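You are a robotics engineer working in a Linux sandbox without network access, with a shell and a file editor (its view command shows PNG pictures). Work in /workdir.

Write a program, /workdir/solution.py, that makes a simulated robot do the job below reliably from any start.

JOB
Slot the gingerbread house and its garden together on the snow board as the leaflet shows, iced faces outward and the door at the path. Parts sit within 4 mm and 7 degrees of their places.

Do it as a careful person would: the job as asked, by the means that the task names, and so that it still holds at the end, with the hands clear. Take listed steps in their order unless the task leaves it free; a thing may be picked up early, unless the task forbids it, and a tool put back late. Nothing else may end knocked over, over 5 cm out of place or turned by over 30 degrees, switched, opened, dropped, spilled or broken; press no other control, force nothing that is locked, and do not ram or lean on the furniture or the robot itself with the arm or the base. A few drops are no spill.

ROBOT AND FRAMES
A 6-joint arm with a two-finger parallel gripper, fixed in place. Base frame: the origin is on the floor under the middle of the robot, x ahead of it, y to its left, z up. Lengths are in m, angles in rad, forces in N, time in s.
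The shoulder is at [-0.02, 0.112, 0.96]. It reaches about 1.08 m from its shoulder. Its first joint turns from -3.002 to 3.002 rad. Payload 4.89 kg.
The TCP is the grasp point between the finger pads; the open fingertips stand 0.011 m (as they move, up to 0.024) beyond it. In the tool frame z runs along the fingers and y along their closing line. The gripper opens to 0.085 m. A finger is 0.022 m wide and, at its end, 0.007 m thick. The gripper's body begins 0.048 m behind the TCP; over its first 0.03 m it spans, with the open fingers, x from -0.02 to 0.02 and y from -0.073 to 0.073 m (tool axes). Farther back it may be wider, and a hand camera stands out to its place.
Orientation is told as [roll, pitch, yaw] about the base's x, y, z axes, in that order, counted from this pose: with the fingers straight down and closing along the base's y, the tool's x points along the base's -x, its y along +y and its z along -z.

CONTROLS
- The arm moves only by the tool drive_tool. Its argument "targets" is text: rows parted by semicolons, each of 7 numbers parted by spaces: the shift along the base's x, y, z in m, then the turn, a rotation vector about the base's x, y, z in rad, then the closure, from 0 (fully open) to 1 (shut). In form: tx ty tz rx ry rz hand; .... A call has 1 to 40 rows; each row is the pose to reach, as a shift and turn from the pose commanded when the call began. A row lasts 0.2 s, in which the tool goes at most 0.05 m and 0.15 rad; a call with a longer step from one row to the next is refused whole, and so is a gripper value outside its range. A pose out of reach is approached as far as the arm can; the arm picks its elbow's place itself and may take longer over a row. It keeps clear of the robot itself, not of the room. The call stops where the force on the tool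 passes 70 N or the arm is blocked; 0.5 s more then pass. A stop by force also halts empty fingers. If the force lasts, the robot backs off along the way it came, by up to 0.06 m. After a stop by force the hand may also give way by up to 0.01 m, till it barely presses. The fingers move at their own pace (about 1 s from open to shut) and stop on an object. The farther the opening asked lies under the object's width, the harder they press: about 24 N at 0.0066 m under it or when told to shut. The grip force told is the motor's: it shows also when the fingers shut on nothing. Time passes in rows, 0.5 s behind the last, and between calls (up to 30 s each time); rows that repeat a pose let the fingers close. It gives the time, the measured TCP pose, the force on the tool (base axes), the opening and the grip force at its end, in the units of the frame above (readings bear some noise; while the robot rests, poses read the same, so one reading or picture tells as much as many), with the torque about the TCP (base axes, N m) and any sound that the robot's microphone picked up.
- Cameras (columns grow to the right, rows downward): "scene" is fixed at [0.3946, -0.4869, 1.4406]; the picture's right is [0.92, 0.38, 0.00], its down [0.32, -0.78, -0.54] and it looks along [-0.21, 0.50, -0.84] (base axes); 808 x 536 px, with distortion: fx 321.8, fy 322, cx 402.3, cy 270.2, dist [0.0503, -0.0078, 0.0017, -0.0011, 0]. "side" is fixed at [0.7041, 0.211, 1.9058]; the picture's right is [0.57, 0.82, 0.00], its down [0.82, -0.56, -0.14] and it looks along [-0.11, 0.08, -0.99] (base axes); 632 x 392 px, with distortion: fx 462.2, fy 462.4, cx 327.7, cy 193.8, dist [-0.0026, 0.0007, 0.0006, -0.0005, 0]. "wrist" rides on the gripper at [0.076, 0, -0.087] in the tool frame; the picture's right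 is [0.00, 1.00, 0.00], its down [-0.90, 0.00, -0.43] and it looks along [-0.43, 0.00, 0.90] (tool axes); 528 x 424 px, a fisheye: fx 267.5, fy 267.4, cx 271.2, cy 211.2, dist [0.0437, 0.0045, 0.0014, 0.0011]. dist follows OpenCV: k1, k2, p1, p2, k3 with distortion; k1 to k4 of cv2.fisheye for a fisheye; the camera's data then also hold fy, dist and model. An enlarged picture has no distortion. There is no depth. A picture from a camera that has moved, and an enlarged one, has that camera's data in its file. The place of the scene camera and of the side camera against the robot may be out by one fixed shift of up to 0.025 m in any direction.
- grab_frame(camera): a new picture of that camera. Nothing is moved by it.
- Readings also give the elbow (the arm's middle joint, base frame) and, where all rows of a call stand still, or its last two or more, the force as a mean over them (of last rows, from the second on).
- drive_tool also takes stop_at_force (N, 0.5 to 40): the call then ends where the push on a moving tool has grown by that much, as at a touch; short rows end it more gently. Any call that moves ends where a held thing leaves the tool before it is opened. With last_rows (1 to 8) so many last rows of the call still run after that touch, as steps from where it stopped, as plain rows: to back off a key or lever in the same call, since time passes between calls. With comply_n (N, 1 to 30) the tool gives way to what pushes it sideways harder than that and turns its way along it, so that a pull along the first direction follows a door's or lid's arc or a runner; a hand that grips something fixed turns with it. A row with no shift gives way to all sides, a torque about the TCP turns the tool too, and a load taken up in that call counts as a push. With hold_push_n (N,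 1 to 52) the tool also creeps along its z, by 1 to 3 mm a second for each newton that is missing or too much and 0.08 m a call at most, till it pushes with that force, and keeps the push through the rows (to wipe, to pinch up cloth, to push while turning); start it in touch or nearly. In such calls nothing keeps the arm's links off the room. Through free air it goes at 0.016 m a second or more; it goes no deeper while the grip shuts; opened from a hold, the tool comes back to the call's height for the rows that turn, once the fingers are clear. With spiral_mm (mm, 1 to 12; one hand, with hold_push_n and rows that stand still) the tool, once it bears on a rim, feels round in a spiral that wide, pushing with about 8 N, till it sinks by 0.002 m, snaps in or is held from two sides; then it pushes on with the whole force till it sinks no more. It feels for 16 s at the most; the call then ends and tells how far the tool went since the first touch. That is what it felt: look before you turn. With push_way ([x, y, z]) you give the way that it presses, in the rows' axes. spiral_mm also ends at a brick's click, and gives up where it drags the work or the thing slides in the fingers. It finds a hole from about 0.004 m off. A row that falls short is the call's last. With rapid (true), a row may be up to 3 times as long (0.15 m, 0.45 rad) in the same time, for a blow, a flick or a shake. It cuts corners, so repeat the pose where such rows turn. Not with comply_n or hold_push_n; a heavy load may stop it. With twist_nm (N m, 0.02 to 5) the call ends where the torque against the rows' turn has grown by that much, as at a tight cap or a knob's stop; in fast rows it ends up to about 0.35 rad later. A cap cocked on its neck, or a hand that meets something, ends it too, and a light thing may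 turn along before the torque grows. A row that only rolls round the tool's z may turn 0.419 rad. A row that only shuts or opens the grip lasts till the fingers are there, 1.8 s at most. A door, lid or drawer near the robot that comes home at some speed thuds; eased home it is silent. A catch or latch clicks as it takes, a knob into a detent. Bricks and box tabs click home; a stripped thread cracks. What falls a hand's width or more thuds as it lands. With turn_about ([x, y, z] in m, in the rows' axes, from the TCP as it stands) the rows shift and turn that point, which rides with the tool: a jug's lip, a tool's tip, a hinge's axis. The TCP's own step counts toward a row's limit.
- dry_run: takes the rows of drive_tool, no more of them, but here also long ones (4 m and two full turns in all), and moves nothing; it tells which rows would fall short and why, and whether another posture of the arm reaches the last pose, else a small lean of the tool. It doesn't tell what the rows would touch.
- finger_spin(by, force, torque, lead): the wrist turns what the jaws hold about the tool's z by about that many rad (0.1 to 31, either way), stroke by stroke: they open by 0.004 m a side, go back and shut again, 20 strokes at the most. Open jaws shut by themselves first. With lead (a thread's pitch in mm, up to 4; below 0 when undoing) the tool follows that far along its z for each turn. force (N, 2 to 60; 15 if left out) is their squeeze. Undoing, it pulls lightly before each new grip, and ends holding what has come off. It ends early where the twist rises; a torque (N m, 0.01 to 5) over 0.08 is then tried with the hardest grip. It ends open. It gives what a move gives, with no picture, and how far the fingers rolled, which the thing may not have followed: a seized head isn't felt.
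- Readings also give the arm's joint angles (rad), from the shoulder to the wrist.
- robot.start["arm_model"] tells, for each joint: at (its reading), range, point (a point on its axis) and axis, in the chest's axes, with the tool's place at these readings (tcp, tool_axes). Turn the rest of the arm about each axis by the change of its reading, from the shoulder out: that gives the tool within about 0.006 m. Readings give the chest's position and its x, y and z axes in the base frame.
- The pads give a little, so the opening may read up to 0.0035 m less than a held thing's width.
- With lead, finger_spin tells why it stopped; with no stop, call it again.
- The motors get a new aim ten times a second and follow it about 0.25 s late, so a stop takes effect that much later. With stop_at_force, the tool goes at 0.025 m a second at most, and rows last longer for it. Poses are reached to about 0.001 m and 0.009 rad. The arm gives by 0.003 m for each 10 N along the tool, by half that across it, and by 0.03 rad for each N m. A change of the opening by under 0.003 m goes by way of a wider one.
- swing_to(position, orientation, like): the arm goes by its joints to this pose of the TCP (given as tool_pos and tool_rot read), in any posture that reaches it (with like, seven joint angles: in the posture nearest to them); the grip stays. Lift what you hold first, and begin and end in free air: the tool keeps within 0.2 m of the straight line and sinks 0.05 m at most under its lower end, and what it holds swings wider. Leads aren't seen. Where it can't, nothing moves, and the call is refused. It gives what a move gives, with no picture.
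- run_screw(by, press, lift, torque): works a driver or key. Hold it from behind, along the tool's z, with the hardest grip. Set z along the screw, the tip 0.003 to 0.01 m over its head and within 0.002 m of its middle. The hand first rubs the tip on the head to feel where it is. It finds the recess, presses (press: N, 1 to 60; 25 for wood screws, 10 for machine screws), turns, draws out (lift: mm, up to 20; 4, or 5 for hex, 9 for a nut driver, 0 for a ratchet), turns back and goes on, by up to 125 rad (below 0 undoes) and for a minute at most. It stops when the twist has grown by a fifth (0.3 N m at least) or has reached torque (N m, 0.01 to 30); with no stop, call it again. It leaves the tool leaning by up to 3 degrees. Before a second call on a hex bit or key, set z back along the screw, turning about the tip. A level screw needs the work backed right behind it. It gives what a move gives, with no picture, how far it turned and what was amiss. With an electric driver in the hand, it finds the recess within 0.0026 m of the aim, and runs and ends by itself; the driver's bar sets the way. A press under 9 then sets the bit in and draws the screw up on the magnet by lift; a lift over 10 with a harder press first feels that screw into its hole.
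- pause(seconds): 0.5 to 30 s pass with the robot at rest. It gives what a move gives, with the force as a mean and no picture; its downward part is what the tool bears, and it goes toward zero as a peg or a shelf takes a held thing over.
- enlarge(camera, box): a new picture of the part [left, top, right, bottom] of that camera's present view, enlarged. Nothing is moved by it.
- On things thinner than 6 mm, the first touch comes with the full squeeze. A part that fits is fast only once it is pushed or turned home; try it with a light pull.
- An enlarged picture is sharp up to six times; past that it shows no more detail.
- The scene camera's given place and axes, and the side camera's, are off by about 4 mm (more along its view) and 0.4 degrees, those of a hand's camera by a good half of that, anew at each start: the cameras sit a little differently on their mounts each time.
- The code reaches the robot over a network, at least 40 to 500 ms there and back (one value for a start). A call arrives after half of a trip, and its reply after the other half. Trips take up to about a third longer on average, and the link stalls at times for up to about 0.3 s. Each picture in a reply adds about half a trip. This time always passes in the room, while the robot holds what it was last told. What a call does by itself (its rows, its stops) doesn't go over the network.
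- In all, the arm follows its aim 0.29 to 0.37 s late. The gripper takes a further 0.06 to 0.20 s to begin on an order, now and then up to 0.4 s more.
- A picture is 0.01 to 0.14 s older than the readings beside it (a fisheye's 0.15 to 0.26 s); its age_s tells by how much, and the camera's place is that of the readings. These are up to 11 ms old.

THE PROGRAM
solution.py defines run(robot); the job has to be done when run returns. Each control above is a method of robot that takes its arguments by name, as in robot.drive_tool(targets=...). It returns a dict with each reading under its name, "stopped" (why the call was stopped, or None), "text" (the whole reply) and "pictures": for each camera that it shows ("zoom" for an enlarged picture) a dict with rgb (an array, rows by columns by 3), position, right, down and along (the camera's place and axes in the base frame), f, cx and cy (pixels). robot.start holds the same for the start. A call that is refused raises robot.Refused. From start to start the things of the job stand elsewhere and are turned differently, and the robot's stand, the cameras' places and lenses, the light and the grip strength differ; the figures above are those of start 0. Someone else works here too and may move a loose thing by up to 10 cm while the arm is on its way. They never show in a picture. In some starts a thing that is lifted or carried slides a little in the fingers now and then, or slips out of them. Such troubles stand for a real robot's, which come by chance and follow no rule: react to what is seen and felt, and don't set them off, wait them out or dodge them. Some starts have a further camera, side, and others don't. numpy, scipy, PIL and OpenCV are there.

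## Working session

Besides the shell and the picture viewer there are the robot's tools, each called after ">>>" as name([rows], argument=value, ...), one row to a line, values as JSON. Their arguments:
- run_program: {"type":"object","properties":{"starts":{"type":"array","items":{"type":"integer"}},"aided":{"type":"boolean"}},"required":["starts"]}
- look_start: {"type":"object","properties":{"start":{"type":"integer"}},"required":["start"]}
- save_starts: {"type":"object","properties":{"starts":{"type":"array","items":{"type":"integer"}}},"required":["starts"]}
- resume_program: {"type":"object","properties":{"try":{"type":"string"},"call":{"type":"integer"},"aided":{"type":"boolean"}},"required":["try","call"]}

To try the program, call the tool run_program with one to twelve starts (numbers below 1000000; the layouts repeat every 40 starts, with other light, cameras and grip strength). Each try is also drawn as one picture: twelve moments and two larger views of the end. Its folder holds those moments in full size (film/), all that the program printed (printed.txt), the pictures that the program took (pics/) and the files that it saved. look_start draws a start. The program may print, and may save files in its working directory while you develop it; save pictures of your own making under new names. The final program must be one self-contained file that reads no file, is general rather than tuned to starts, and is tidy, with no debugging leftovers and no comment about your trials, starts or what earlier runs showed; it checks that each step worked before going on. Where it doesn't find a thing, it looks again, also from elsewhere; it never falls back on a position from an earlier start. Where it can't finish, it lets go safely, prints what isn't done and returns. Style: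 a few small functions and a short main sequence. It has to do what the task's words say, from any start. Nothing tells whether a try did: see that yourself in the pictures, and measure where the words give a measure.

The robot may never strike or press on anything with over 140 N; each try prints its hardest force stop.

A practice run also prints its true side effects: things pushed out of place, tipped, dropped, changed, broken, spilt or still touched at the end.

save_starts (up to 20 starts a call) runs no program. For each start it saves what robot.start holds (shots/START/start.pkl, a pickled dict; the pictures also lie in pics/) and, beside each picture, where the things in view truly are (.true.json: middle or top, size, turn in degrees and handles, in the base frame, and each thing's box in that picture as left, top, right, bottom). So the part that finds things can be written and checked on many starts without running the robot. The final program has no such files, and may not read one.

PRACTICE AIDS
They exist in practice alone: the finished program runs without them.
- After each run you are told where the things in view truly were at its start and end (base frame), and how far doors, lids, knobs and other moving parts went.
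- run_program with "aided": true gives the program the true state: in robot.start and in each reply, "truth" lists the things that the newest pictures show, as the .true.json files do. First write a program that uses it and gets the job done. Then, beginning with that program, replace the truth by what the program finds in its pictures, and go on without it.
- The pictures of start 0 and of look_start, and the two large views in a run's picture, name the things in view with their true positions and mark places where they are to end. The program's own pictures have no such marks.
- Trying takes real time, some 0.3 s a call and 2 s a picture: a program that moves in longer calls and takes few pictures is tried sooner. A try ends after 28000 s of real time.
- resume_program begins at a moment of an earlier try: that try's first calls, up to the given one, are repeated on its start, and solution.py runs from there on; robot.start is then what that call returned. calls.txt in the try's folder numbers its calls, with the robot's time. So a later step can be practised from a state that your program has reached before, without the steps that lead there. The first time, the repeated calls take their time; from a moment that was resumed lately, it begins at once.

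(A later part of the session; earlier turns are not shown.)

>>> run_program(starts=[2,3,5,6,8,9,10,11,12,13], aided=true)

```text
start 2: the program ran to its end; ended at 110 s after 50 calls; force stops 0; side effects: none; picture: runs/018_start2/film.png
truly, at the start (base frame, m): gingerbread side wall middle [0.661, 0.453, 0.782], turned -82.0 degrees; gingerbread door gable middle [0.71, 0.46, 0.801], turned -82.0 degrees; gingerbread roof panel middle [0.584, 0.642, 0.752], turned 41.0 degrees; gingerbread fence middle [0.562, 0.439, 0.767], turned -82.0 degrees; forked fir half middle [0.611, 0.446, 0.783], turned -82.0 degrees; red lollipop middle [0.777, 0.48, 0.746], turned -5.0 degrees; gingerbread side wall middle [0.754, -0.062, 0.782], turned -77.0 degrees; gingerbread window gable middle [0.803, -0.051, 0.801], turned -77.0 degrees; gingerbread roof panel middle [0.701, -0.276, 0.752], turned -31.0 degrees; gingerbread fence middle [0.657, -0.085, 0.767], turned -77.0 degrees; pointed fir half middle [0.706, -0.074, 0.785], turned -77.0 degrees; red lollipop middle [0.558, 0.007, 0.746], turned 70.0 degrees; peppermint stick middle [0.56, -0.099, 0.754], turned 13.0 degrees; wooden rest middle [0.56, -0.099, 0.747], turned 13.0 degrees; biscuit rack middle [0.73, -0.068, 0.748], turned -77.0 degrees
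truly, at the end (base frame, m): gingerbread side wall middle [0.689, 0.167, 0.759], turned -180.0 degrees; gingerbread door gable middle [0.71, 0.46, 0.801], turned -82.0 degrees; gingerbread roof panel middle [0.584, 0.642, 0.752], turned 41.0 degrees; gingerbread fence middle [0.562, 0.439, 0.767], turned -82.0 degrees; forked fir half middle [0.611, 0.446, 0.783], turned -82.0 degrees; red lollipop middle [0.777, 0.48, 0.746], turned -5.0 degrees; gingerbread side wall middle [0.754, -0.062, 0.782], turned -77.0 degrees; gingerbread window gable middle [0.803, -0.051, 0.801], turned -77.0 degrees; gingerbread roof panel middle [0.701, -0.276, 0.752], turned -31.0 degrees; gingerbread fence middle [0.657, -0.085, 0.767], turned -77.0 degrees; pointed fir half middle [0.706, -0.074, 0.785], turned -77.0 degrees; red lollipop middle [0.558, 0.007, 0.746], turned 70.0 degrees; peppermint stick middle [0.56, -0.099, 0.754], turned 13.0 degrees; grooved snow board middle [0.69, 0.2, 0.748], turned -90.0 degrees; biscuit rack middle [0.636, 0.449, 0.748], turned -82.0 degrees; leaflet middle [0.989, 0.16, 0.873], turned -99.0 degrees
[41] drive_tool STOPPED row 7: the held thing left the tool; the commande [] [-0.1, -0.2, -0.4]
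Stopped: the wall was dropped

start 3: the program ran to its end; ended at 412 s after 176 calls; force stops 0; side effects: none; picture: runs/018_start3/film.png
truly, at the start (base frame, m): gingerbread side wall middle [0.705, 0.423, 0.782], turned -72.0 degrees; gingerbread door gable middle [0.753, 0.438, 0.801], turned -72.0 degrees; gingerbread roof panel middle [0.746, 0.653, 0.752], turned -172.0 degrees; gingerbread fence middle [0.61, 0.393, 0.767], turned -72.0 degrees; forked fir half middle [0.658, 0.408, 0.783], turned -72.0 degrees; red lollipop middle [0.999, 0.384, 0.746], turned 156.0 degrees; gingerbread side wall middle [0.727, -0.088, 0.782], turned -90.0 degrees; gingerbread window gable middle [0.777, -0.087, 0.801], turned -90.0 degrees; gingerbread roof panel middle [0.832, -0.281, 0.752], turned -145.0 degrees; gingerbread fence middle [0.627, -0.089, 0.767], turned -90.0 degrees; pointed fir half middle [0.677, -0.088, 0.785], turned -90.0 degrees; red lollipop middle [0.883, 0.09, 0.746], turned 160.0 degrees; peppermint stick middle [0.568, -0.25, 0.754], turned -6.0 degrees; biscuit rack middle [0.682, 0.415, 0.748], turned -72.0 degrees; grooved snow board middle [0.74, 0.15, 0.748], turned -90.0 degrees
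truly, at the end (base frame, m): gingerbread side wall middle [0.774, 0.214, 0.782], turned 180.0 degrees; gingerbread door gable middle [0.727, 0.172, 0.812], turned -90.0 degrees; gingerbread roof panel middle [0.773, 0.216, 0.841], turned 90.0 degrees; gingerbread fence middle [0.61, 0.393, 0.767], turned -72.0 degrees; forked fir half middle [0.658, 0.408, 0.783], turned -72.0 degrees; red lollipop middle [0.999, 0.384, 0.746], turned 156.0 degrees; gingerbread side wall middle [0.773, 0.13, 0.782], turned 0.0 degrees; gingerbread window gable middle [0.821, 0.172, 0.812], turned 90.0 degrees; gingerbread roof panel middle [0.811, -0.075, 0.766], turned -96.0 degrees; gingerbread fence middle [0.627, -0.089, 0.767], turned -90.0 degrees; pointed fir half middle [0.677, -0.088, 0.785], turned -90.0 degrees; red lollipop middle [0.883, 0.09, 0.746], turned 160.0 degrees; peppermint stick middle [0.568, -0.25, 0.754], turned -6.0 degrees; biscuit rack middle [0.702, -0.088, 0.748], turned -90.0 degrees; grooved snow board middle [0.74, 0.15, 0.748], turned -90.0 degrees; leaflet middle [1.032, 0.068, 0.873], turned -86.0 degrees
[167] drive_tool STOPPED row 11: the held thing left the tool; the command [] [0.3, 0.7, -0.1]
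Stopped: the roof was dropped

start 5: the program ran to its end; ended at 535 s after 295 calls; force stops 0; side effects: cottage lolly1 is still touched; picture: runs/018_start5/film.png
truly, at the start (base frame, m): gingerbread side wall middle [0.6, 0.443, 0.782], turned -90.0 degrees; gingerbread door gable middle [0.65, 0.443, 0.801], turned -90.0 degrees; gingerbread roof panel middle [0.786, 0.618, 0.752], turned 160.0 degrees; gingerbread fence middle [0.5, 0.443, 0.767], turned -90.0 degrees; forked fir half middle [0.55, 0.443, 0.783], turned -90.0 degrees; red lollipop middle [0.741, 0.378, 0.746], turned -59.0 degrees; gingerbread side wall middle [0.616, -0.044, 0.782], turned -88.0 degrees; gingerbread window gable middle [0.666, -0.042, 0.801], turned -88.0 degrees; gingerbread roof panel middle [0.605, -0.191, 0.752], turned -87.0 degrees; gingerbread fence middle [0.516, -0.048, 0.767], turned -88.0 degrees; pointed fir half middle [0.566, -0.046, 0.785], turned -88.0 degrees; red lollipop middle [0.635, -0.294, 0.746], turned -103.0 degrees; peppermint stick middle [0.478, -0.205, 0.754], turned -29.0 degrees; biscuit rack middle [0.575, 0.443, 0.748], turned -90.0 degrees
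truly, at the end (base frame, m): gingerbread side wall middle [0.624, 0.264, 0.782], turned -180.0 degrees; gingerbread door gable middle [0.577, 0.222, 0.812], turned -90.0 degrees; gingerbread roof panel middle [0.624, 0.266, 0.841], turned 90.0 degrees; gingerbread fence middle [0.5, 0.443, 0.767], turned -90.0 degrees; forked fir half middle [0.58, 0.103, 0.783], turned -90.0 degrees; red lollipop middle [0.509, 0.247, 0.772], turned 12.0 degrees; gingerbread side wall middle [0.624, 0.18, 0.782], turned 0.0 degrees; gingerbread window gable middle [0.671, 0.222, 0.812], turned 90.0 degrees; gingerbread roof panel middle [0.623, 0.178, 0.841], turned -90.0 degrees; gingerbread fence middle [0.516, -0.048, 0.767], turned -88.0 degrees; pointed fir half middle [0.58, 0.102, 0.796], turned 0.0 degrees; red lollipop middle [0.635, -0.294, 0.772], turned -103.0 degrees; peppermint stick middle [0.624, 0.222, 0.874], turned -90.0 degrees; wooden rest middle [0.477, -0.205, 0.747], turned -29.0 degrees; biscuit rack middle [0.591, -0.045, 0.748], turned -88.0 degrees; iced star biscuit middle [0.581, -0.676, 0.73], turned -31.0 degrees
Stopped: there is no free way

start 6: the program ran to its end; ended at 738 s after 400 calls; force stops 0; side effects: none; picture: runs/018_start6/film.png
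truly, at the start (base frame, m): gingerbread side wall middle [0.71, 0.437, 0.782], turned -87.0 degrees; gingerbread door gable middle [0.76, 0.44, 0.801], turned -87.0 degrees; gingerbread roof panel middle [0.645, 0.63, 0.752], turned -27.0 degrees; gingerbread fence middle [0.611, 0.432, 0.767], turned -87.0 degrees; forked fir half middle [0.66, 0.435, 0.783], turned -87.0 degrees; red lollipop middle [0.55, 0.346, 0.746], turned -20.0 degrees; gingerbread side wall middle [0.653, -0.031, 0.782], turned -91.0 degrees; gingerbread window gable middle [0.703, -0.032, 0.801], turned -91.0 degrees; gingerbread roof panel middle [0.845, -0.187, 0.752], turned 127.0 degrees; gingerbread fence middle [0.553, -0.029, 0.767], turned -91.0 degrees; pointed fir half middle [0.603, -0.03, 0.785], turned -91.0 degrees; red lollipop middle [0.823, -0.039, 0.746], turned -145.0 degrees; peppermint stick middle [0.563, -0.223, 0.754], turned -31.0 degrees; biscuit rack middle [0.628, -0.03, 0.748], turned -91.0 degrees; wooden rest middle [0.563, -0.223, 0.747], turned -31.0 degrees; grooved snow board middle [0.69, 0.2, 0.748], turned -90.0 degrees
truly, at the end (base frame, m): gingerbread side wall middle [0.725, 0.264, 0.782], turned 180.0 degrees; gingerbread door gable middle [0.677, 0.222, 0.812], turned -90.0 degrees; gingerbread roof panel middle [0.725, 0.266, 0.841], turned 90.0 degrees; gingerbread fence middle [0.608, 0.297, 0.767], turned -90.0 degrees; forked fir half middle [0.68, 0.104, 0.783], turned -90.0 degrees; red lollipop middle [0.609, 0.246, 0.772], turned 14.0 degrees; gingerbread side wall middle [0.725, 0.18, 0.782], turned 0.0 degrees; gingerbread window gable middle [0.772, 0.222, 0.812], turned 90.0 degrees; gingerbread roof panel middle [0.724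, 0.178, 0.841], turned -90.0 degrees; gingerbread fence middle [0.608, 0.147, 0.767], turned -90.0 degrees; pointed fir half middle [0.681, 0.104, 0.796], turned -180.0 degrees; red lollipop middle [0.609, 0.195, 0.772], turned 165.0 degrees; peppermint stick middle [0.725, 0.222, 0.874], turned -90.0 degrees; grooved snow board middle [0.69, 0.2, 0.748], turned -90.0 degrees; biscuit rack middle [0.628, -0.03, 0.748], turned -91.0 degrees; biscuit rack middle [0.686, 0.436, 0.748], turned -87.0 degrees

start 8: the program ran to its end; ended at 887 s after 448 calls; force stops 0; side effects: none; picture: runs/018_start8/film.png
truly, at the start (base frame, m): gingerbread side wall middle [0.62, 0.62, 0.782], turned -103.0 degrees; gingerbread door gable middle [0.669, 0.609, 0.801], turned -103.0 degrees; gingerbread roof panel middle [0.702, 0.825, 0.752], turned -53.0 degrees; gingerbread fence middle [0.523, 0.642, 0.767], turned -103.0 degrees; forked fir half middle [0.572, 0.631, 0.783], turned -103.0 degrees; red lollipop middle [0.428, 0.402, 0.746], turned -87.0 degrees; gingerbread side wall middle [0.663, 0.072, 0.782], turned -79.0 degrees; gingerbread window gable middle [0.712, 0.082, 0.801], turned -79.0 degrees; gingerbread roof panel middle [0.596, -0.134, 0.752], turned -175.0 degrees; gingerbread fence middle [0.565, 0.052, 0.767], turned -79.0 degrees; pointed fir half middle [0.614, 0.062, 0.785], turned -79.0 degrees; red lollipop middle [0.446, -0.065, 0.746], turned 19.0 degrees; peppermint stick middle [0.438, 0.029, 0.754], turned -25.0 degrees; grooved snow board middle [0.59, 0.35, 0.748], turned -90.0 degrees; wooden rest middle [0.438, 0.029, 0.747], turned -25.0 degrees; biscuit rack middle [0.638, 0.067, 0.748], turned -79.0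 degrees
truly, at the end (base frame, m): gingerbread side wall middle [0.623, 0.414, 0.782], turned 180.0 degrees; gingerbread door gable middle [0.576, 0.372, 0.812], turned -90.0 degrees; gingerbread roof panel middle [0.624, 0.416, 0.841], turned 90.0 degrees; gingerbread fence middle [0.508, 0.447, 0.767], turned -90.0 degrees; forked fir half middle [0.58, 0.253, 0.783], turned -90.0 degrees; red lollipop middle [0.509, 0.397, 0.772], turned 0.0 degrees; gingerbread side wall middle [0.624, 0.33, 0.782], turned 0.0 degrees; gingerbread window gable middle [0.671, 0.372, 0.812], turned 90.0 degrees; gingerbread roof panel middle [0.624, 0.328, 0.841], turned -90.0 degrees; gingerbread fence middle [0.508, 0.297, 0.767], turned -90.0 degrees; pointed fir half middle [0.581, 0.252, 0.796], turned 0.0 degrees; red lollipop middle [0.509, 0.345, 0.772], turned 59.0 degrees; peppermint stick middle [0.623, 0.372, 0.874], turned -90.0 degrees; grooved snow board middle [0.59, 0.35, 0.748], turned -90.0 degrees; wooden rest middle [0.437, 0.029, 0.747], turned -26.0 degrees; biscuit rack middle [0.638, 0.067, 0.748], turned -79.0 degrees
[138] detour roof [702.7 826.3 743.5] yaw -52.4: lean 38>38 cpu 4.2

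start 9: the program ran to its end; ended at 658 s after 363 calls; force stops 0; side effects: none; picture: runs/018_start9/film.png
truly, at the start (base frame, m): gingerbread side wall middle [0.668, 0.509, 0.782], turned -82.0 degrees; gingerbread door gable middle [0.717, 0.515, 0.801], turned -82.0 degrees; gingerbread roof panel middle [0.508, 0.733, 0.752], turned 128.0 degrees; gingerbread fence middle [0.569, 0.495, 0.767], turned -82.0 degrees; forked fir half middle [0.618, 0.502, 0.783], turned -82.0 degrees; red lollipop middle [0.741, 0.273, 0.746], turned 177.0 degrees; gingerbread side wall middle [0.658, -0.017, 0.782], turned -75.0 degrees; gingerbread window gable middle [0.707, -0.004, 0.801], turned -75.0 degrees; gingerbread roof panel middle [0.636, -0.24, 0.752], turned 158.0 degrees; gingerbread fence middle [0.562, -0.042, 0.767], turned -75.0 degrees; pointed fir half middle [0.61, -0.03, 0.785], turned -75.0 degrees; red lollipop middle [0.446, 0.273, 0.746], turned -170.0 degrees; peppermint stick middle [0.477, -0.083, 0.754], turned -15.0 degrees; wooden rest middle [0.477, -0.083, 0.747], turned -16.0 degrees; biscuit rack middle [0.634, -0.023, 0.748], turned -75.0 degrees; grooved snow board middle [0.59, 0.25, 0.748], turned -90.0 degrees
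truly, at the end (base frame, m): gingerbread side wall middle [0.623, 0.314, 0.782], turned 180.0 degrees; gingerbread door gable middle [0.576, 0.272, 0.812], turned -90.0 degrees; gingerbread roof panel middle [0.624, 0.315, 0.841], turned 90.0 degrees; gingerbread fence middle [0.508, 0.348, 0.767], turned -90.0 degrees; forked fir half middle [0.58, 0.153, 0.783], turned -90.0 degrees; red lollipop middle [0.506, 0.245, 0.772], turned 164.0 degrees; gingerbread side wall middle [0.623, 0.23, 0.782], turned 0.0 degrees; gingerbread window gable middle [0.67, 0.271, 0.812], turned 90.0 degrees; gingerbread roof panel middle [0.622, 0.228, 0.841], turned -90.0 degrees; gingerbread fence middle [0.508, 0.198, 0.767], turned -90.0 degrees; pointed fir half middle [0.58, 0.153, 0.796], turned 0.0 degrees; red lollipop middle [0.509, 0.297, 0.773], turned 163.0 degrees; peppermint stick middle [0.624, 0.271, 0.874], turned 90.0 degrees; grooved snow board middle [0.59, 0.25, 0.748], turned -90.0 degrees; wooden rest middle [0.476, -0.083, 0.747], turned -16.0 degrees; biscuit rack middle [0.634, -0.023, 0.748], turned -75.0 degrees

start 10: the program ran to its end; ended at 747 s after 431 calls; force stops 0; side effects: none; picture: runs/018_start10/film.png
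truly, at the start (base frame, m): gingerbread side wall middle [0.599, 0.538, 0.782], turned -82.0 degrees; gingerbread door gable middle [0.648, 0.545, 0.801], turned -82.0 degrees; gingerbread roof panel middle [0.622, 0.743, 0.752], turned -167.0 degrees; gingerbread fence middle [0.5, 0.523, 0.767], turned -82.0 degrees; forked fir half middle [0.549, 0.53, 0.783], turned -82.0 degrees; red lollipop middle [0.746, 0.423, 0.746], turned 142.0 degrees; gingerbread side wall middle [0.622, 0.006, 0.782], turned -91.0 degrees; gingerbread window gable middle [0.672, 0.005, 0.801], turned -91.0 degrees; gingerbread roof panel middle [0.817, -0.112, 0.752], turned -43.0 degrees; gingerbread fence middle [0.522, 0.008, 0.767], turned -91.0 degrees; pointed fir half middle [0.572, 0.007, 0.785], turned -91.0 degrees; red lollipop middle [0.778, 0.296, 0.746], turned 51.0 degrees; peppermint stick middle [0.577, -0.145, 0.754], turned 13.0 degrees; wooden rest middle [0.577, -0.145, 0.747], turned 13.0 degrees; biscuit rack middle [0.597, 0.006, 0.748], turned -91.0 degrees
truly, at the end (base frame, m): gingerbread side wall middle [0.674, 0.314, 0.782], turned 180.0 degrees; gingerbread door gable middle [0.627, 0.272, 0.812], turned -90.0 degrees; gingerbread roof panel middle [0.674, 0.316, 0.841], turned 90.0 degrees; gingerbread fence middle [0.558, 0.348, 0.767], turned -90.0 degrees; forked fir half middle [0.63, 0.154, 0.783], turned -90.0 degrees; red lollipop middle [0.558, 0.298, 0.772], turned 161.0 degrees; gingerbread side wall middle [0.674, 0.23, 0.782], turned 0.0 degrees; gingerbread window gable middle [0.721, 0.273, 0.812], turned 90.0 degrees; gingerbread roof panel middle [0.675, 0.229, 0.841], turned -90.0 degrees; gingerbread fence middle [0.558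, 0.197, 0.767], turned -90.0 degrees; pointed fir half middle [0.631, 0.154, 0.796], turned -180.0 degrees; red lollipop middle [0.56, 0.245, 0.772], turned 59.0 degrees; peppermint stick middle [0.673, 0.272, 0.874], turned -90.0 degrees; grooved snow board middle [0.64, 0.25, 0.748], turned -90.0 degrees; biscuit rack middle [0.597, 0.006, 0.748], turned -91.0 degrees; biscuit rack middle [0.574, 0.534, 0.748], turned -82.0 degrees

start 11: the program ran to its end; ended at 773 s after 446 calls; force stops 0; side effects: none; picture: runs/018_start11/film.png
truly, at the start (base frame, m): gingerbread side wall middle [0.641, 0.432, 0.782], turned -88.0 degrees; gingerbread door gable middle [0.691, 0.433, 0.801], turned -88.0 degrees; gingerbread roof panel middle [0.689, 0.622, 0.752], turned 92.0 degrees; gingerbread fence middle [0.541, 0.429, 0.767], turned -88.0 degrees; forked fir half middle [0.591, 0.431, 0.783], turned -88.0 degrees; red lollipop middle [0.775, 0.429, 0.746], turned -105.0 degrees; gingerbread side wall middle [0.727, -0.077, 0.782], turned -89.0 degrees; gingerbread window gable middle [0.777, -0.077, 0.801], turned -89.0 degrees; gingerbread roof panel middle [0.758, -0.291, 0.752], turned -56.0 degrees; gingerbread fence middle [0.627, -0.078, 0.767], turned -89.0 degrees; pointed fir half middle [0.677, -0.077, 0.785], turned -89.0 degrees; red lollipop middle [0.546, -0.208, 0.746], turned -60.0 degrees; peppermint stick middle [0.532, -0.12, 0.754], turned 26.0 degrees; wooden rest middle [0.532, -0.12, 0.747], turned 26.0 degrees; biscuit rack middle [0.702, -0.077, 0.748], turned -89.0 degrees; grooved snow board middle [0.64, 0.2, 0.748], turned -90.0 degrees
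truly, at the end (base frame, m): gingerbread side wall middle [0.674, 0.265, 0.782], turned 180.0 degrees; gingerbread door gable middle [0.628, 0.223, 0.812], turned -90.0 degrees; gingerbread roof panel middle [0.674, 0.267, 0.841], turned 90.0 degrees; gingerbread fence middle [0.558, 0.298, 0.767], turned -90.0 degrees; forked fir half middle [0.63, 0.102, 0.783], turned -90.0 degrees; red lollipop middle [0.559, 0.247, 0.772], turned 162.0 degrees; gingerbread side wall middle [0.674, 0.181, 0.782], turned 0.0 degrees; gingerbread window gable middle [0.722, 0.223, 0.812], turned 90.0 degrees; gingerbread roof panel middle [0.675, 0.179, 0.841], turned -90.0 degrees; gingerbread fence middle [0.558, 0.147, 0.767], turned -90.0 degrees; pointed fir half middle [0.629, 0.103, 0.796], turned 0.0 degrees; red lollipop middle [0.559, 0.194, 0.772], turned 57.0 degrees; peppermint stick middle [0.667, 0.223, 0.874], turned -90.0 degrees; grooved snow board middle [0.64, 0.2, 0.748], turned -90.0 degrees; wooden rest middle [0.533, -0.12, 0.747], turned 26.0 degrees; biscuit rack middle [0.702, -0.077, 0.748], turned -89.0 degrees

start 12: the program ran to its end; ended at 1074 s after 632 calls; force stops 0; side effects: none; picture: runs/018_start12/film.png
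truly, at the start (base frame, m): gingerbread side wall middle [0.73, 0.549, 0.782], turned -87.0 degrees; gingerbread door gable middle [0.78, 0.551, 0.801], turned -87.0 degrees; gingerbread roof panel middle [0.677, 0.742, 0.752], turned -78.0 degrees; gingerbread fence middle [0.63, 0.544, 0.767], turned -87.0 degrees; forked fir half middle [0.68, 0.546, 0.783], turned -87.0 degrees; red lollipop middle [0.584, 0.259, 0.746], turned -161.0 degrees; gingerbread side wall middle [0.75, 0.057, 0.782], turned -90.0 degrees; gingerbread window gable middle [0.8, 0.057, 0.801], turned -90.0 degrees; gingerbread roof panel middle [0.763, -0.143, 0.752], turned 76.0 degrees; gingerbread fence middle [0.65, 0.057, 0.767], turned -90.0 degrees; pointed fir half middle [0.7, 0.057, 0.785], turned -90.0 degrees; red lollipop middle [0.949, 0.127, 0.746], turned -91.0 degrees; peppermint stick middle [0.623, -0.112, 0.754], turned 1.0 degrees; wooden rest middle [0.623, -0.112, 0.747], turned 0.0 degrees
truly, at the end (base frame, m): gingerbread side wall middle [0.774, 0.364, 0.782], turned 180.0 degrees; gingerbread door gable middle [0.726, 0.322, 0.812], turned -90.0 degrees; gingerbread roof panel middle [0.774, 0.365, 0.841], turned 90.0 degrees; gingerbread fence middle [0.658, 0.398, 0.767], turned -90.0 degrees; forked fir half middle [0.73, 0.203, 0.783], turned -90.0 degrees; red lollipop middle [0.659, 0.346, 0.772], turned 167.0 degrees; gingerbread side wall middle [0.774, 0.28, 0.782], turned 0.0 degrees; gingerbread window gable middle [0.821, 0.321, 0.812], turned 90.0 degrees; gingerbread roof panel middle [0.774, 0.278, 0.841], turned -90.0 degrees; gingerbread fence middle [0.658, 0.247, 0.767], turned -90.0 degrees; pointed fir half middle [0.73, 0.203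, 0.796], turned 0.0 degrees; red lollipop middle [0.659, 0.295, 0.772], turned -1.0 degrees; peppermint stick middle [0.774, 0.321, 0.874], turned 91.0 degrees; grooved snow board middle [0.74, 0.3, 0.748], turned -90.0 degrees; biscuit rack middle [0.725, 0.057, 0.748], turned -90.0 degrees; biscuit rack middle [0.705, 0.548, 0.748], turned -87.0 degrees
[140] detour roof [677.6 743.2 742.8] yaw -77.9: lean 22>22 cpu 4.2

start 13: the program ran to its end; ended at 602 s after 296 calls; force stops 0; side effects: cottage lolly0 is still touched; picture: runs/018_start13/film.png
truly, at the start (base frame, m): gingerbread side wall middle [0.745, 0.515, 0.782], turned -95.0 degrees; gingerbread door gable middle [0.794, 0.511, 0.801], turned -95.0 degrees; gingerbread roof panel middle [0.796, 0.717, 0.752], turned 110.0 degrees; gingerbread fence middle [0.645, 0.524, 0.767], turned -95.0 degrees; forked fir half middle [0.695, 0.52, 0.783], turned -95.0 degrees; red lollipop middle [0.577, 0.504, 0.746], turned -57.0 degrees; gingerbread side wall middle [0.791, 0.001, 0.782], turned -88.0 degrees; gingerbread window gable middle [0.84, 0.003, 0.801], turned -88.0 degrees; gingerbread roof panel middle [0.828, -0.209, 0.752], turned -162.0 degrees; gingerbread fence middle [0.691, -0.004, 0.767], turned -88.0 degrees; pointed fir half middle [0.741, -0.001, 0.785], turned -88.0 degrees; red lollipop middle [0.57, 0.123, 0.746], turned 178.0 degrees; peppermint stick middle [0.689, -0.198, 0.754], turned -27.0 degrees; wooden rest middle [0.689, -0.198, 0.747], turned -28.0 degrees; biscuit rack middle [0.766, 0.0, 0.748], turned -88.0 degrees
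truly, at the end (base frame, m): gingerbread side wall middle [0.775, 0.314, 0.782], turned -180.0 degrees; gingerbread door gable middle [0.727, 0.272, 0.812], turned -90.0 degrees; gingerbread roof panel middle [0.774, 0.316, 0.841], turned 90.0 degrees; gingerbread fence middle [0.645, 0.524, 0.767], turned -95.0 degrees; forked fir half middle [0.73, 0.152, 0.783], turned -90.0 degrees; red lollipop middle [0.659, 0.298, 0.794], turned -15.0 degrees; gingerbread side wall middle [0.775, 0.23, 0.782], turned 0.0 degrees; gingerbread window gable middle [0.821, 0.272, 0.812], turned 90.0 degrees; gingerbread roof panel middle [0.773, 0.228, 0.841], turned -90.0 degrees; gingerbread fence middle [0.691, -0.004, 0.767], turned -88.0 degrees; pointed fir half middle [0.73, 0.152, 0.796], turned 0.0 degrees; red lollipop middle [0.57, 0.123, 0.746], turned 178.0 degrees; peppermint stick middle [0.774, 0.272, 0.874], turned 90.0 degrees; grooved snow board middle [0.74, 0.25, 0.748], turned -90.0 degrees; biscuit rack middle [0.72, 0.518, 0.748], turned -95.0 degrees; biscuit rack middle [0.766, 0.0, 0.748], turned -88.0 degrees
Stopped: there is no free way
```

```bash
cd /workdir && ls && wc -l src/*.py && cat build.sh && cat src/a_core.py src/b_shapes.py
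```

```text
build.sh
cal0.npy
dev.py
ed.py
geo.py
grid.py
lib0.py
mont.py
o1.txt
o2.txt
off.py
pics
probe1.py
probe2.py
probe3.py
runs
shots
show.py
solution.py
src
start0
t1.py
t10.py
t11.py
t12.py
t13.py
t14.py
t15.py
t16.py
t17.py
t18.py
t19.py
t2.py
t3.py
t4.py
t5.py
t6.py
t7.py
t8.py
t9.py
tab.py
tmp_m.png
tmp_n.png
v1.py
   78 src/a_core.py
  219 src/b_shapes.py
  129 src/c_arm.py
  129 src/d_plan.py
  259 src/e_vision.py
  123 src/f_find.py
  442 src/g_job.py
 1379 total
#!/bin/bash
# build.sh [extra files]: concatenates the sources
cat src/*.py "$@" > solution.py && python -c "import ast;ast.parse(open('solution.py').read())" && wc -l solution.py
"""Builds the gingerbread house and its garden in the order of the leaflet.

Lengths are in mm and poses are 4 x 4 matrices. Things are found by fitting the edges of their
shapes to pictures of the hand camera, which is first calibrated on the snow board.
"""
from collections import namedtuple
from functools import cache
from itertools import product

import cv2
import numpy as np
from scipy.linalg import block_diag
from scipy.ndimage import gaussian_filter1d
from scipy.spatial.transform import Rotation

X, Y, Z = np.eye(3)
deg = np.radians
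inv = np.linalg.inv
norm = np.linalg.norm


class Trouble(Exception):
    """A step could not be done."""


# ---------------------------------------------------------------- poses

def pose(position=(0, 0, 0), turn=(0, 0, 0)):
    matrix = np.eye(4)
    matrix[:3, :3] = cv2.Rodrigues(np.array(turn, float))[0]
    matrix[:3, 3] = position
    return matrix


def frame(position, x_axis, z_axis):
    matrix = pose(position)
    z_axis = unit(z_axis)
    y_axis = unit(np.cross(z_axis, x_axis))
    matrix[:3, :3] = np.column_stack([np.cross(y_axis, z_axis), y_axis, z_axis])
    return matrix


def shift(x=0.0, y=0.0, z=0.0):
    return pose((x, y, z))


def spin(axis, degrees):
    return pose(turn=np.asarray(axis) * deg(degrees))


def unit(vector):
    return np.asarray(vector, float) / (norm(vector, axis=-1, keepdims=True) + 1e-12)


def apply(matrix, points):
    return np.asarray(points, float) @ matrix[:3, :3].T + matrix[:3, 3]


def spot(matrix):
    return matrix[:3, 3]


def turn_of(matrix):
    return Rotation.from_matrix(matrix[:3, :3]).as_rotvec()


def heading(vector):
    return np.degrees(np.arctan2(vector[1], vector[0]))


def apart(a, b):
    """Distance and angle in degrees between two poses."""
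    return norm(spot(a) - spot(b)), np.degrees(norm(turn_of(inv(a) @ b)))


def grid(*axes):
    return np.array(list(product(*axes)), float)


# ---------------------------------------------------------------- solids

def wound(ring, sense):
    ring = np.array(ring, float)
    return ring if sense * cv2.contourArea(np.float32(ring), True) > 0 else ring[::-1]


def box(x, y, width, height):
    return [(x + i * width / 2, y + j * height / 2) for i, j in ((-1, -1), (1, -1), (1, 1), (-1, 1))]


def circle(radius, corners=24):
    return radius * np.exp(2j * np.pi * np.arange(corners) / corners).view(float).reshape(-1, 2)


def mirrored(half):
    return list(half) + [(-x, y) for x, y in half[::-1] if x]


def dotted(starts, ends, spacing):
    """Points spread over line segments, and the number of the segment for each."""
    counts = np.ceil(norm(ends - starts, axis=1) / spacing).astype(int)
    index = np.repeat(np.arange(len(starts)), counts)
    share = np.concatenate([(np.arange(count) + 0.5) / count for count in counts] + [[]])
    return starts[index] + share[:, None] * (ends - starts)[index], index


class Prism:
    """An outline with holes in the xy plane, drawn out along z."""

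    def __init__(self, colour, outline, z_range, holes=()):
        rings = [wound(outline, 1)] + [wound(hole, -1) for hole in holes]
        self.colour = colour
        self.start = np.vstack(rings)
        self.run = np.vstack([np.roll(ring, -1, 0) - ring for ring in rings])
        self.normal = np.cross(np.pad(unit(self.run), ((0, 0), (0, 1))), Z)
        self.normal_before = np.cross(np.pad(unit(np.vstack([r - np.roll(r, 1, 0) for r in rings])),
                                             ((0, 0), (0, 1))), Z)
        self.low = np.append(self.start.min(0), z_range[0])
        self.high = np.append(self.start.max(0), z_range[1])
        self.corners = np.array([(x, y, z) for x, y in rings[0] for z in z_range])

    def distance(self, points):
        """Distance from the surface, below 0 inside."""
        u, v = points[:, :1] - self.start[:, 0], points[:, 1:2] - self.start[:, 1]
        du, dv = self.run.T
        share = np.clip((u * du + v * dv) / (du * du + dv * dv), 0, 1)
        gap = np.hypot(u - share * du, v - share * dv).min(1)
        inside = (((v < 0) != (v < dv)) & ((u * dv - v * du) * dv < 0)).sum(1) % 2
        flat = np.where(inside, -gap, gap)
        tall = np.maximum(self.low[2] - points[:, 2], points[:, 2] - self.high[2])
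        return np.where((flat > 0) & (tall > 0), np.hypot(flat, tall), np.maximum(flat, tall))

    def contour(self, eye, spacing):
        """Points and outward directions of the edges that stand against the background.

        White on white shows only as shade, so of snow the rims of the top face are taken instead.
        """
        low = np.column_stack([self.start, np.full(len(self.start), self.low[2])])
        run, rise = np.pad(self.run, ((0, 0), (0, 1))), Z * (self.high[2] - self.low[2])
        facing = np.sum((eye - low) * self.normal, 1) > 0
        facing_before = np.sum((eye - low) * self.normal_before, 1) > 0
        convex = np.cross(self.normal_before, self.normal)[:, 2] > 0
        starts, ends = np.vstack([low + rise, low, low]), np.vstack([low + rise + run, low + run, low + rise])
        outward = np.vstack([self.normal + Z, self.normal - Z, self.normal + self.normal_before])
        seen = np.concatenate([facing != (eye[2] > self.high[2]), facing != (eye[2] < self.low[2]),
                               (facing != facing_before) & convex])
        if self.colour == 'snow':
            outward[:, 2], seen = 0, np.arange(len(seen)) < len(low)
        points, index = dotted(starts[seen], ends[seen], spacing)
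        along, outward = unit(ends - starts)[seen][index], unit(outward)[seen][index]
        across = unit(np.cross(along, eye - points))
        return points, across * np.sign(np.sum(across * outward, 1))[:, None]

    def beads(self):
        """Balls (x, y, z, radius) that fill the solid out roughly."""
        size = self.high - self.low
        radius = size.min() / 2
        cells = grid(*[np.linspace(low + radius, high - radius, int(length / 7) + 1)
                       for low, high, length in zip(self.low, self.high, size)])
        cells = cells[self.distance(cells) < -0.4 * radius]
        return np.column_stack([cells, np.full(len(cells), radius)])


class Ball:
    def __init__(self, colour, centre, radius):
        self.colour, self.centre, self.radius = colour, np.array(centre, float), radius
        self.low, self.high = self.centre - radius, self.centre + radius
        self.corners = grid(*zip(self.low, self.high))

    def distance(self, points):
        return norm(points - self.centre, axis=1) - self.radius

    def contour(self, eye, spacing):
        sight, sine = unit(eye - self.centre), self.radius / norm(eye - self.centre)
        radial = circle(1, int(7 * self.radius / spacing)) @ frame(eye, (0.5, 0.7, 0.1), sight)[:3, :2].T
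        outward = sight * sine + radial * np.sqrt(1 - sine ** 2)
        return self.centre + self.radius * outward, outward

    def beads(self):
        return np.array([[*self.centre, self.radius]])


class Scallops:
    """The lines of icing on a roof panel."""
    colour = 'icing'

    def __init__(self):
        rows, y = grid((-41.25, -25.1, 15.45, 31.6), np.arange(-57, 58, 3)).T
        sine, cosine = np.sin(y * np.pi / 20.17), np.cos(y * np.pi / 20.17)
        smooth = abs(sine) > 0.3
        self.points = np.column_stack([rows + 10.9 * abs(sine), y, np.full(len(y), 7.3)])[smooth]
        self.along = (Y + np.outer(1.7 * np.sign(sine) * cosine, X))[smooth]

    def contour(self, eye, spacing):
        across = unit(np.cross(self.along, eye - self.points))
        return np.vstack([self.points + 0.9 * across, self.points - 0.9 * across]), np.vstack([across, -across])


class Thing:
    """Solids that move together, where they are believed to be, and the board or rack that they stand in."""

    def __init__(self, kind, where, base=None):
        self.kind, self.pose, self.base = kind, where, base
        self.solids, self.lift = SHAPES[kind], 26 * Z

    def middle(self):
        return apply(self.pose, (self.solids[0].low + self.solids[0].high) / 2)

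    def radius(self):
        return norm(self.solids[0].high - self.solids[0].low) / 2

    def beads(self):
        return np.vstack([solid.beads() for solid in self.solids])

    def gap(self, beads, enough):
        """The smallest gap to the balls (x, y, z, radius), counted up to what is enough."""
        points = apply(inv(self.pose), beads[:, :3])
        for solid in self.solids:
            near = np.maximum(solid.low - points, points - solid.high).max(1) - beads[:, 3] < enough
            if near.any():
                enough = min(enough, np.min(solid.distance(points[near]) - beads[near, 3]))
        return enough

    def hides(self, points, eye, colours=None):
        """Which points the thing's solids, or those of these colours, hide from the eye."""
        points, eye = apply(inv(self.pose), points), apply(inv(self.pose), eye)
        ray, hidden = eye - points + 1e-9, np.zeros(len(points), bool)
        for solid in self.solids:
            ends = np.stack([(solid.low - points) / ray, (solid.high - points) / ray])
            enter, leave = np.maximum(ends.min(0).max(1), 0), np.minimum(ends.max(0).min(1), 1)
            hit = (leave > enter) & ~hidden
            if hit.any() and (colours is None or solid.colour in colours):
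                steps = enter[hit, None] + (leave - enter)[hit, None] * np.linspace(0.03, 0.97, 16)
                probes = points[hit, None] + steps[..., None] * ray[hit, None]
                hidden[hit] = (solid.distance(probes.reshape(-1, 3)) < -0.02).reshape(-1, 16).any(1)
        return hidden

    def outline(self, eye, things):
        """Colour, points and outward directions of each contour, where the eye sees it against another colour."""
        spacing = np.clip(self.radius() / 35, 1, 4)
        for solid in self.solids + ([SCALLOPS] if self.kind == 'roof' else []):
            points, outward = solid.contour(apply(inv(self.pose), eye), spacing)
            points, outward = apply(self.pose, points), outward @ self.pose[:3, :3].T
            behind = points + 1.5 * outward + 400 * unit(points + 1.5 * outward - eye)
            shown = np.ones(len(points), bool)
            for thing in {self, *things}:
                shown[shown] = ~thing.hides((points + 0.15 * outward)[shown], eye)
                shown[shown] = ~thing.hides(behind[shown], eye, LOOK_ALIKES.get(solid.colour, ()))
            yield solid.colour, points[shown], outward[shown]


# ---------------------------------------------------------------- the kit

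def plate(half_outline, holes=()):
    """A biscuit with its bottom edge along x, y up and its iced face toward z."""
    return [Prism('biscuit', mirrored(half_outline), (-3.5, 3.5), holes)]


def slot(x, end, depth):
    """A chamfered slot in an edge that runs toward +x (depth above 0) or toward -x."""
    way = np.sign(depth)
    return [(x + way * across, end + way * deep) for across, deep in
            ((-6.1, 0), (-4.1, 2), (-4.1, abs(depth)), (4.1, abs(depth)), (4.1, 2), (6.1, 0))]


GABLE_SIDE = slot(42, 0, 33) + [(62, 0), (62, 50), (39.6, 72.4), (44.2, 77), (45.6, 82.7), (38.5, 89.8),
                                (32.9, 88.3), (28.3, 83.7), (0, 112)]
FENCE_GROOVES, HOLES, FIR_GROOVE, HOUSE = [(-97, -82), (53, -82)], [(-48, -82), (4, -82)], (97, -10), (-22, 34)
RACK_ROWS = {'fence': -75, 'fir': -25, 'wall': 25, 'gable': 75}
THICK, SUNK = 16, 11
SHAPES = {
    'board': [Prism('snow', box(0, 0, 274, 215), (-THICK, 0),
                    [box(HOUSE[0] + x, HOUSE[1], 8, 130) for x in (-42, 42)]
                    + [box(*at, 62, 8) for at in FENCE_GROOVES + [FIR_GROOVE]] + [box(*at, 5, 5) for at in HOLES])],
    'rack': [Prism('wood', box(0, 0, 150, 190), (-THICK, 0))],
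    'leaflet': [Prism('paper', [(-97, 0), (97, 0), (97, 265)], (-210, 210))],
    'rest': [Prism('wood', box(0, 0, 88, 28), (0, 4))]
    + [Prism('wood', box(x, y, 8, 7), (4, 14)) for x, y in grid((-40, 40), (-10.5, 10.5))],
    'wall': plate([(64, 0), (64, 74)] + slot(47.2, 74, -31.4)),
    'window gable': plate(GABLE_SIDE),
    'door gable': plate([(0, 44), (7, 42), (12, 37), (14, 30), (14, 0)] + GABLE_SIDE),
    'forked fir': plate([(30, 0), (30, 17), (19.2, 37), (24.8, 37), (13.7, 58), (18.9, 58), (7.8, 77)]
                        + slot(0, 77, -33.8)[:3]),
    'pointed fir': plate(slot(0, 0, 33.6)[3:] + [(30, 0), (30, 5.5), (19.2, 26), (24.8, 26), (13.7, 47), (18.9, 47),
                                                 (0, 80)]),
    'fence': plate([(30, 0), (30, 37), (22.5, 45), (15, 37), (15, 31), (7.5, 31), (7.5, 37), (0, 45)]),
    'roof': [Prism('biscuit', box(0, 0, 96, 128), (0, 7), [box(0, y, 18, 9.6) for y in (-47.2, 47.2)]),
             Prism('red', circle(8.5), (7, 15.5)), Ball('red', (0, 0, 15.5), 8.5)],
    'stick': [Prism('striped', circle(6), (-55, 55))],
    'lollipop': [Ball('red', (0, 0, 0), 9), Prism('white', circle(2, 12), (-46, -8.5))],
}
SHAPES.update(panel=SHAPES['roof'][:1], ball=SHAPES['lollipop'][:1])
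SCALLOPS = Scallops()
LOOK_ALIKES = {'biscuit': ['biscuit'], 'wood': ['wood', 'biscuit'], 'red': ['red'], 'white': ['snow', 'paper'],
               'striped': ['snow', 'paper']}
STAND = spin(X, 90)
```

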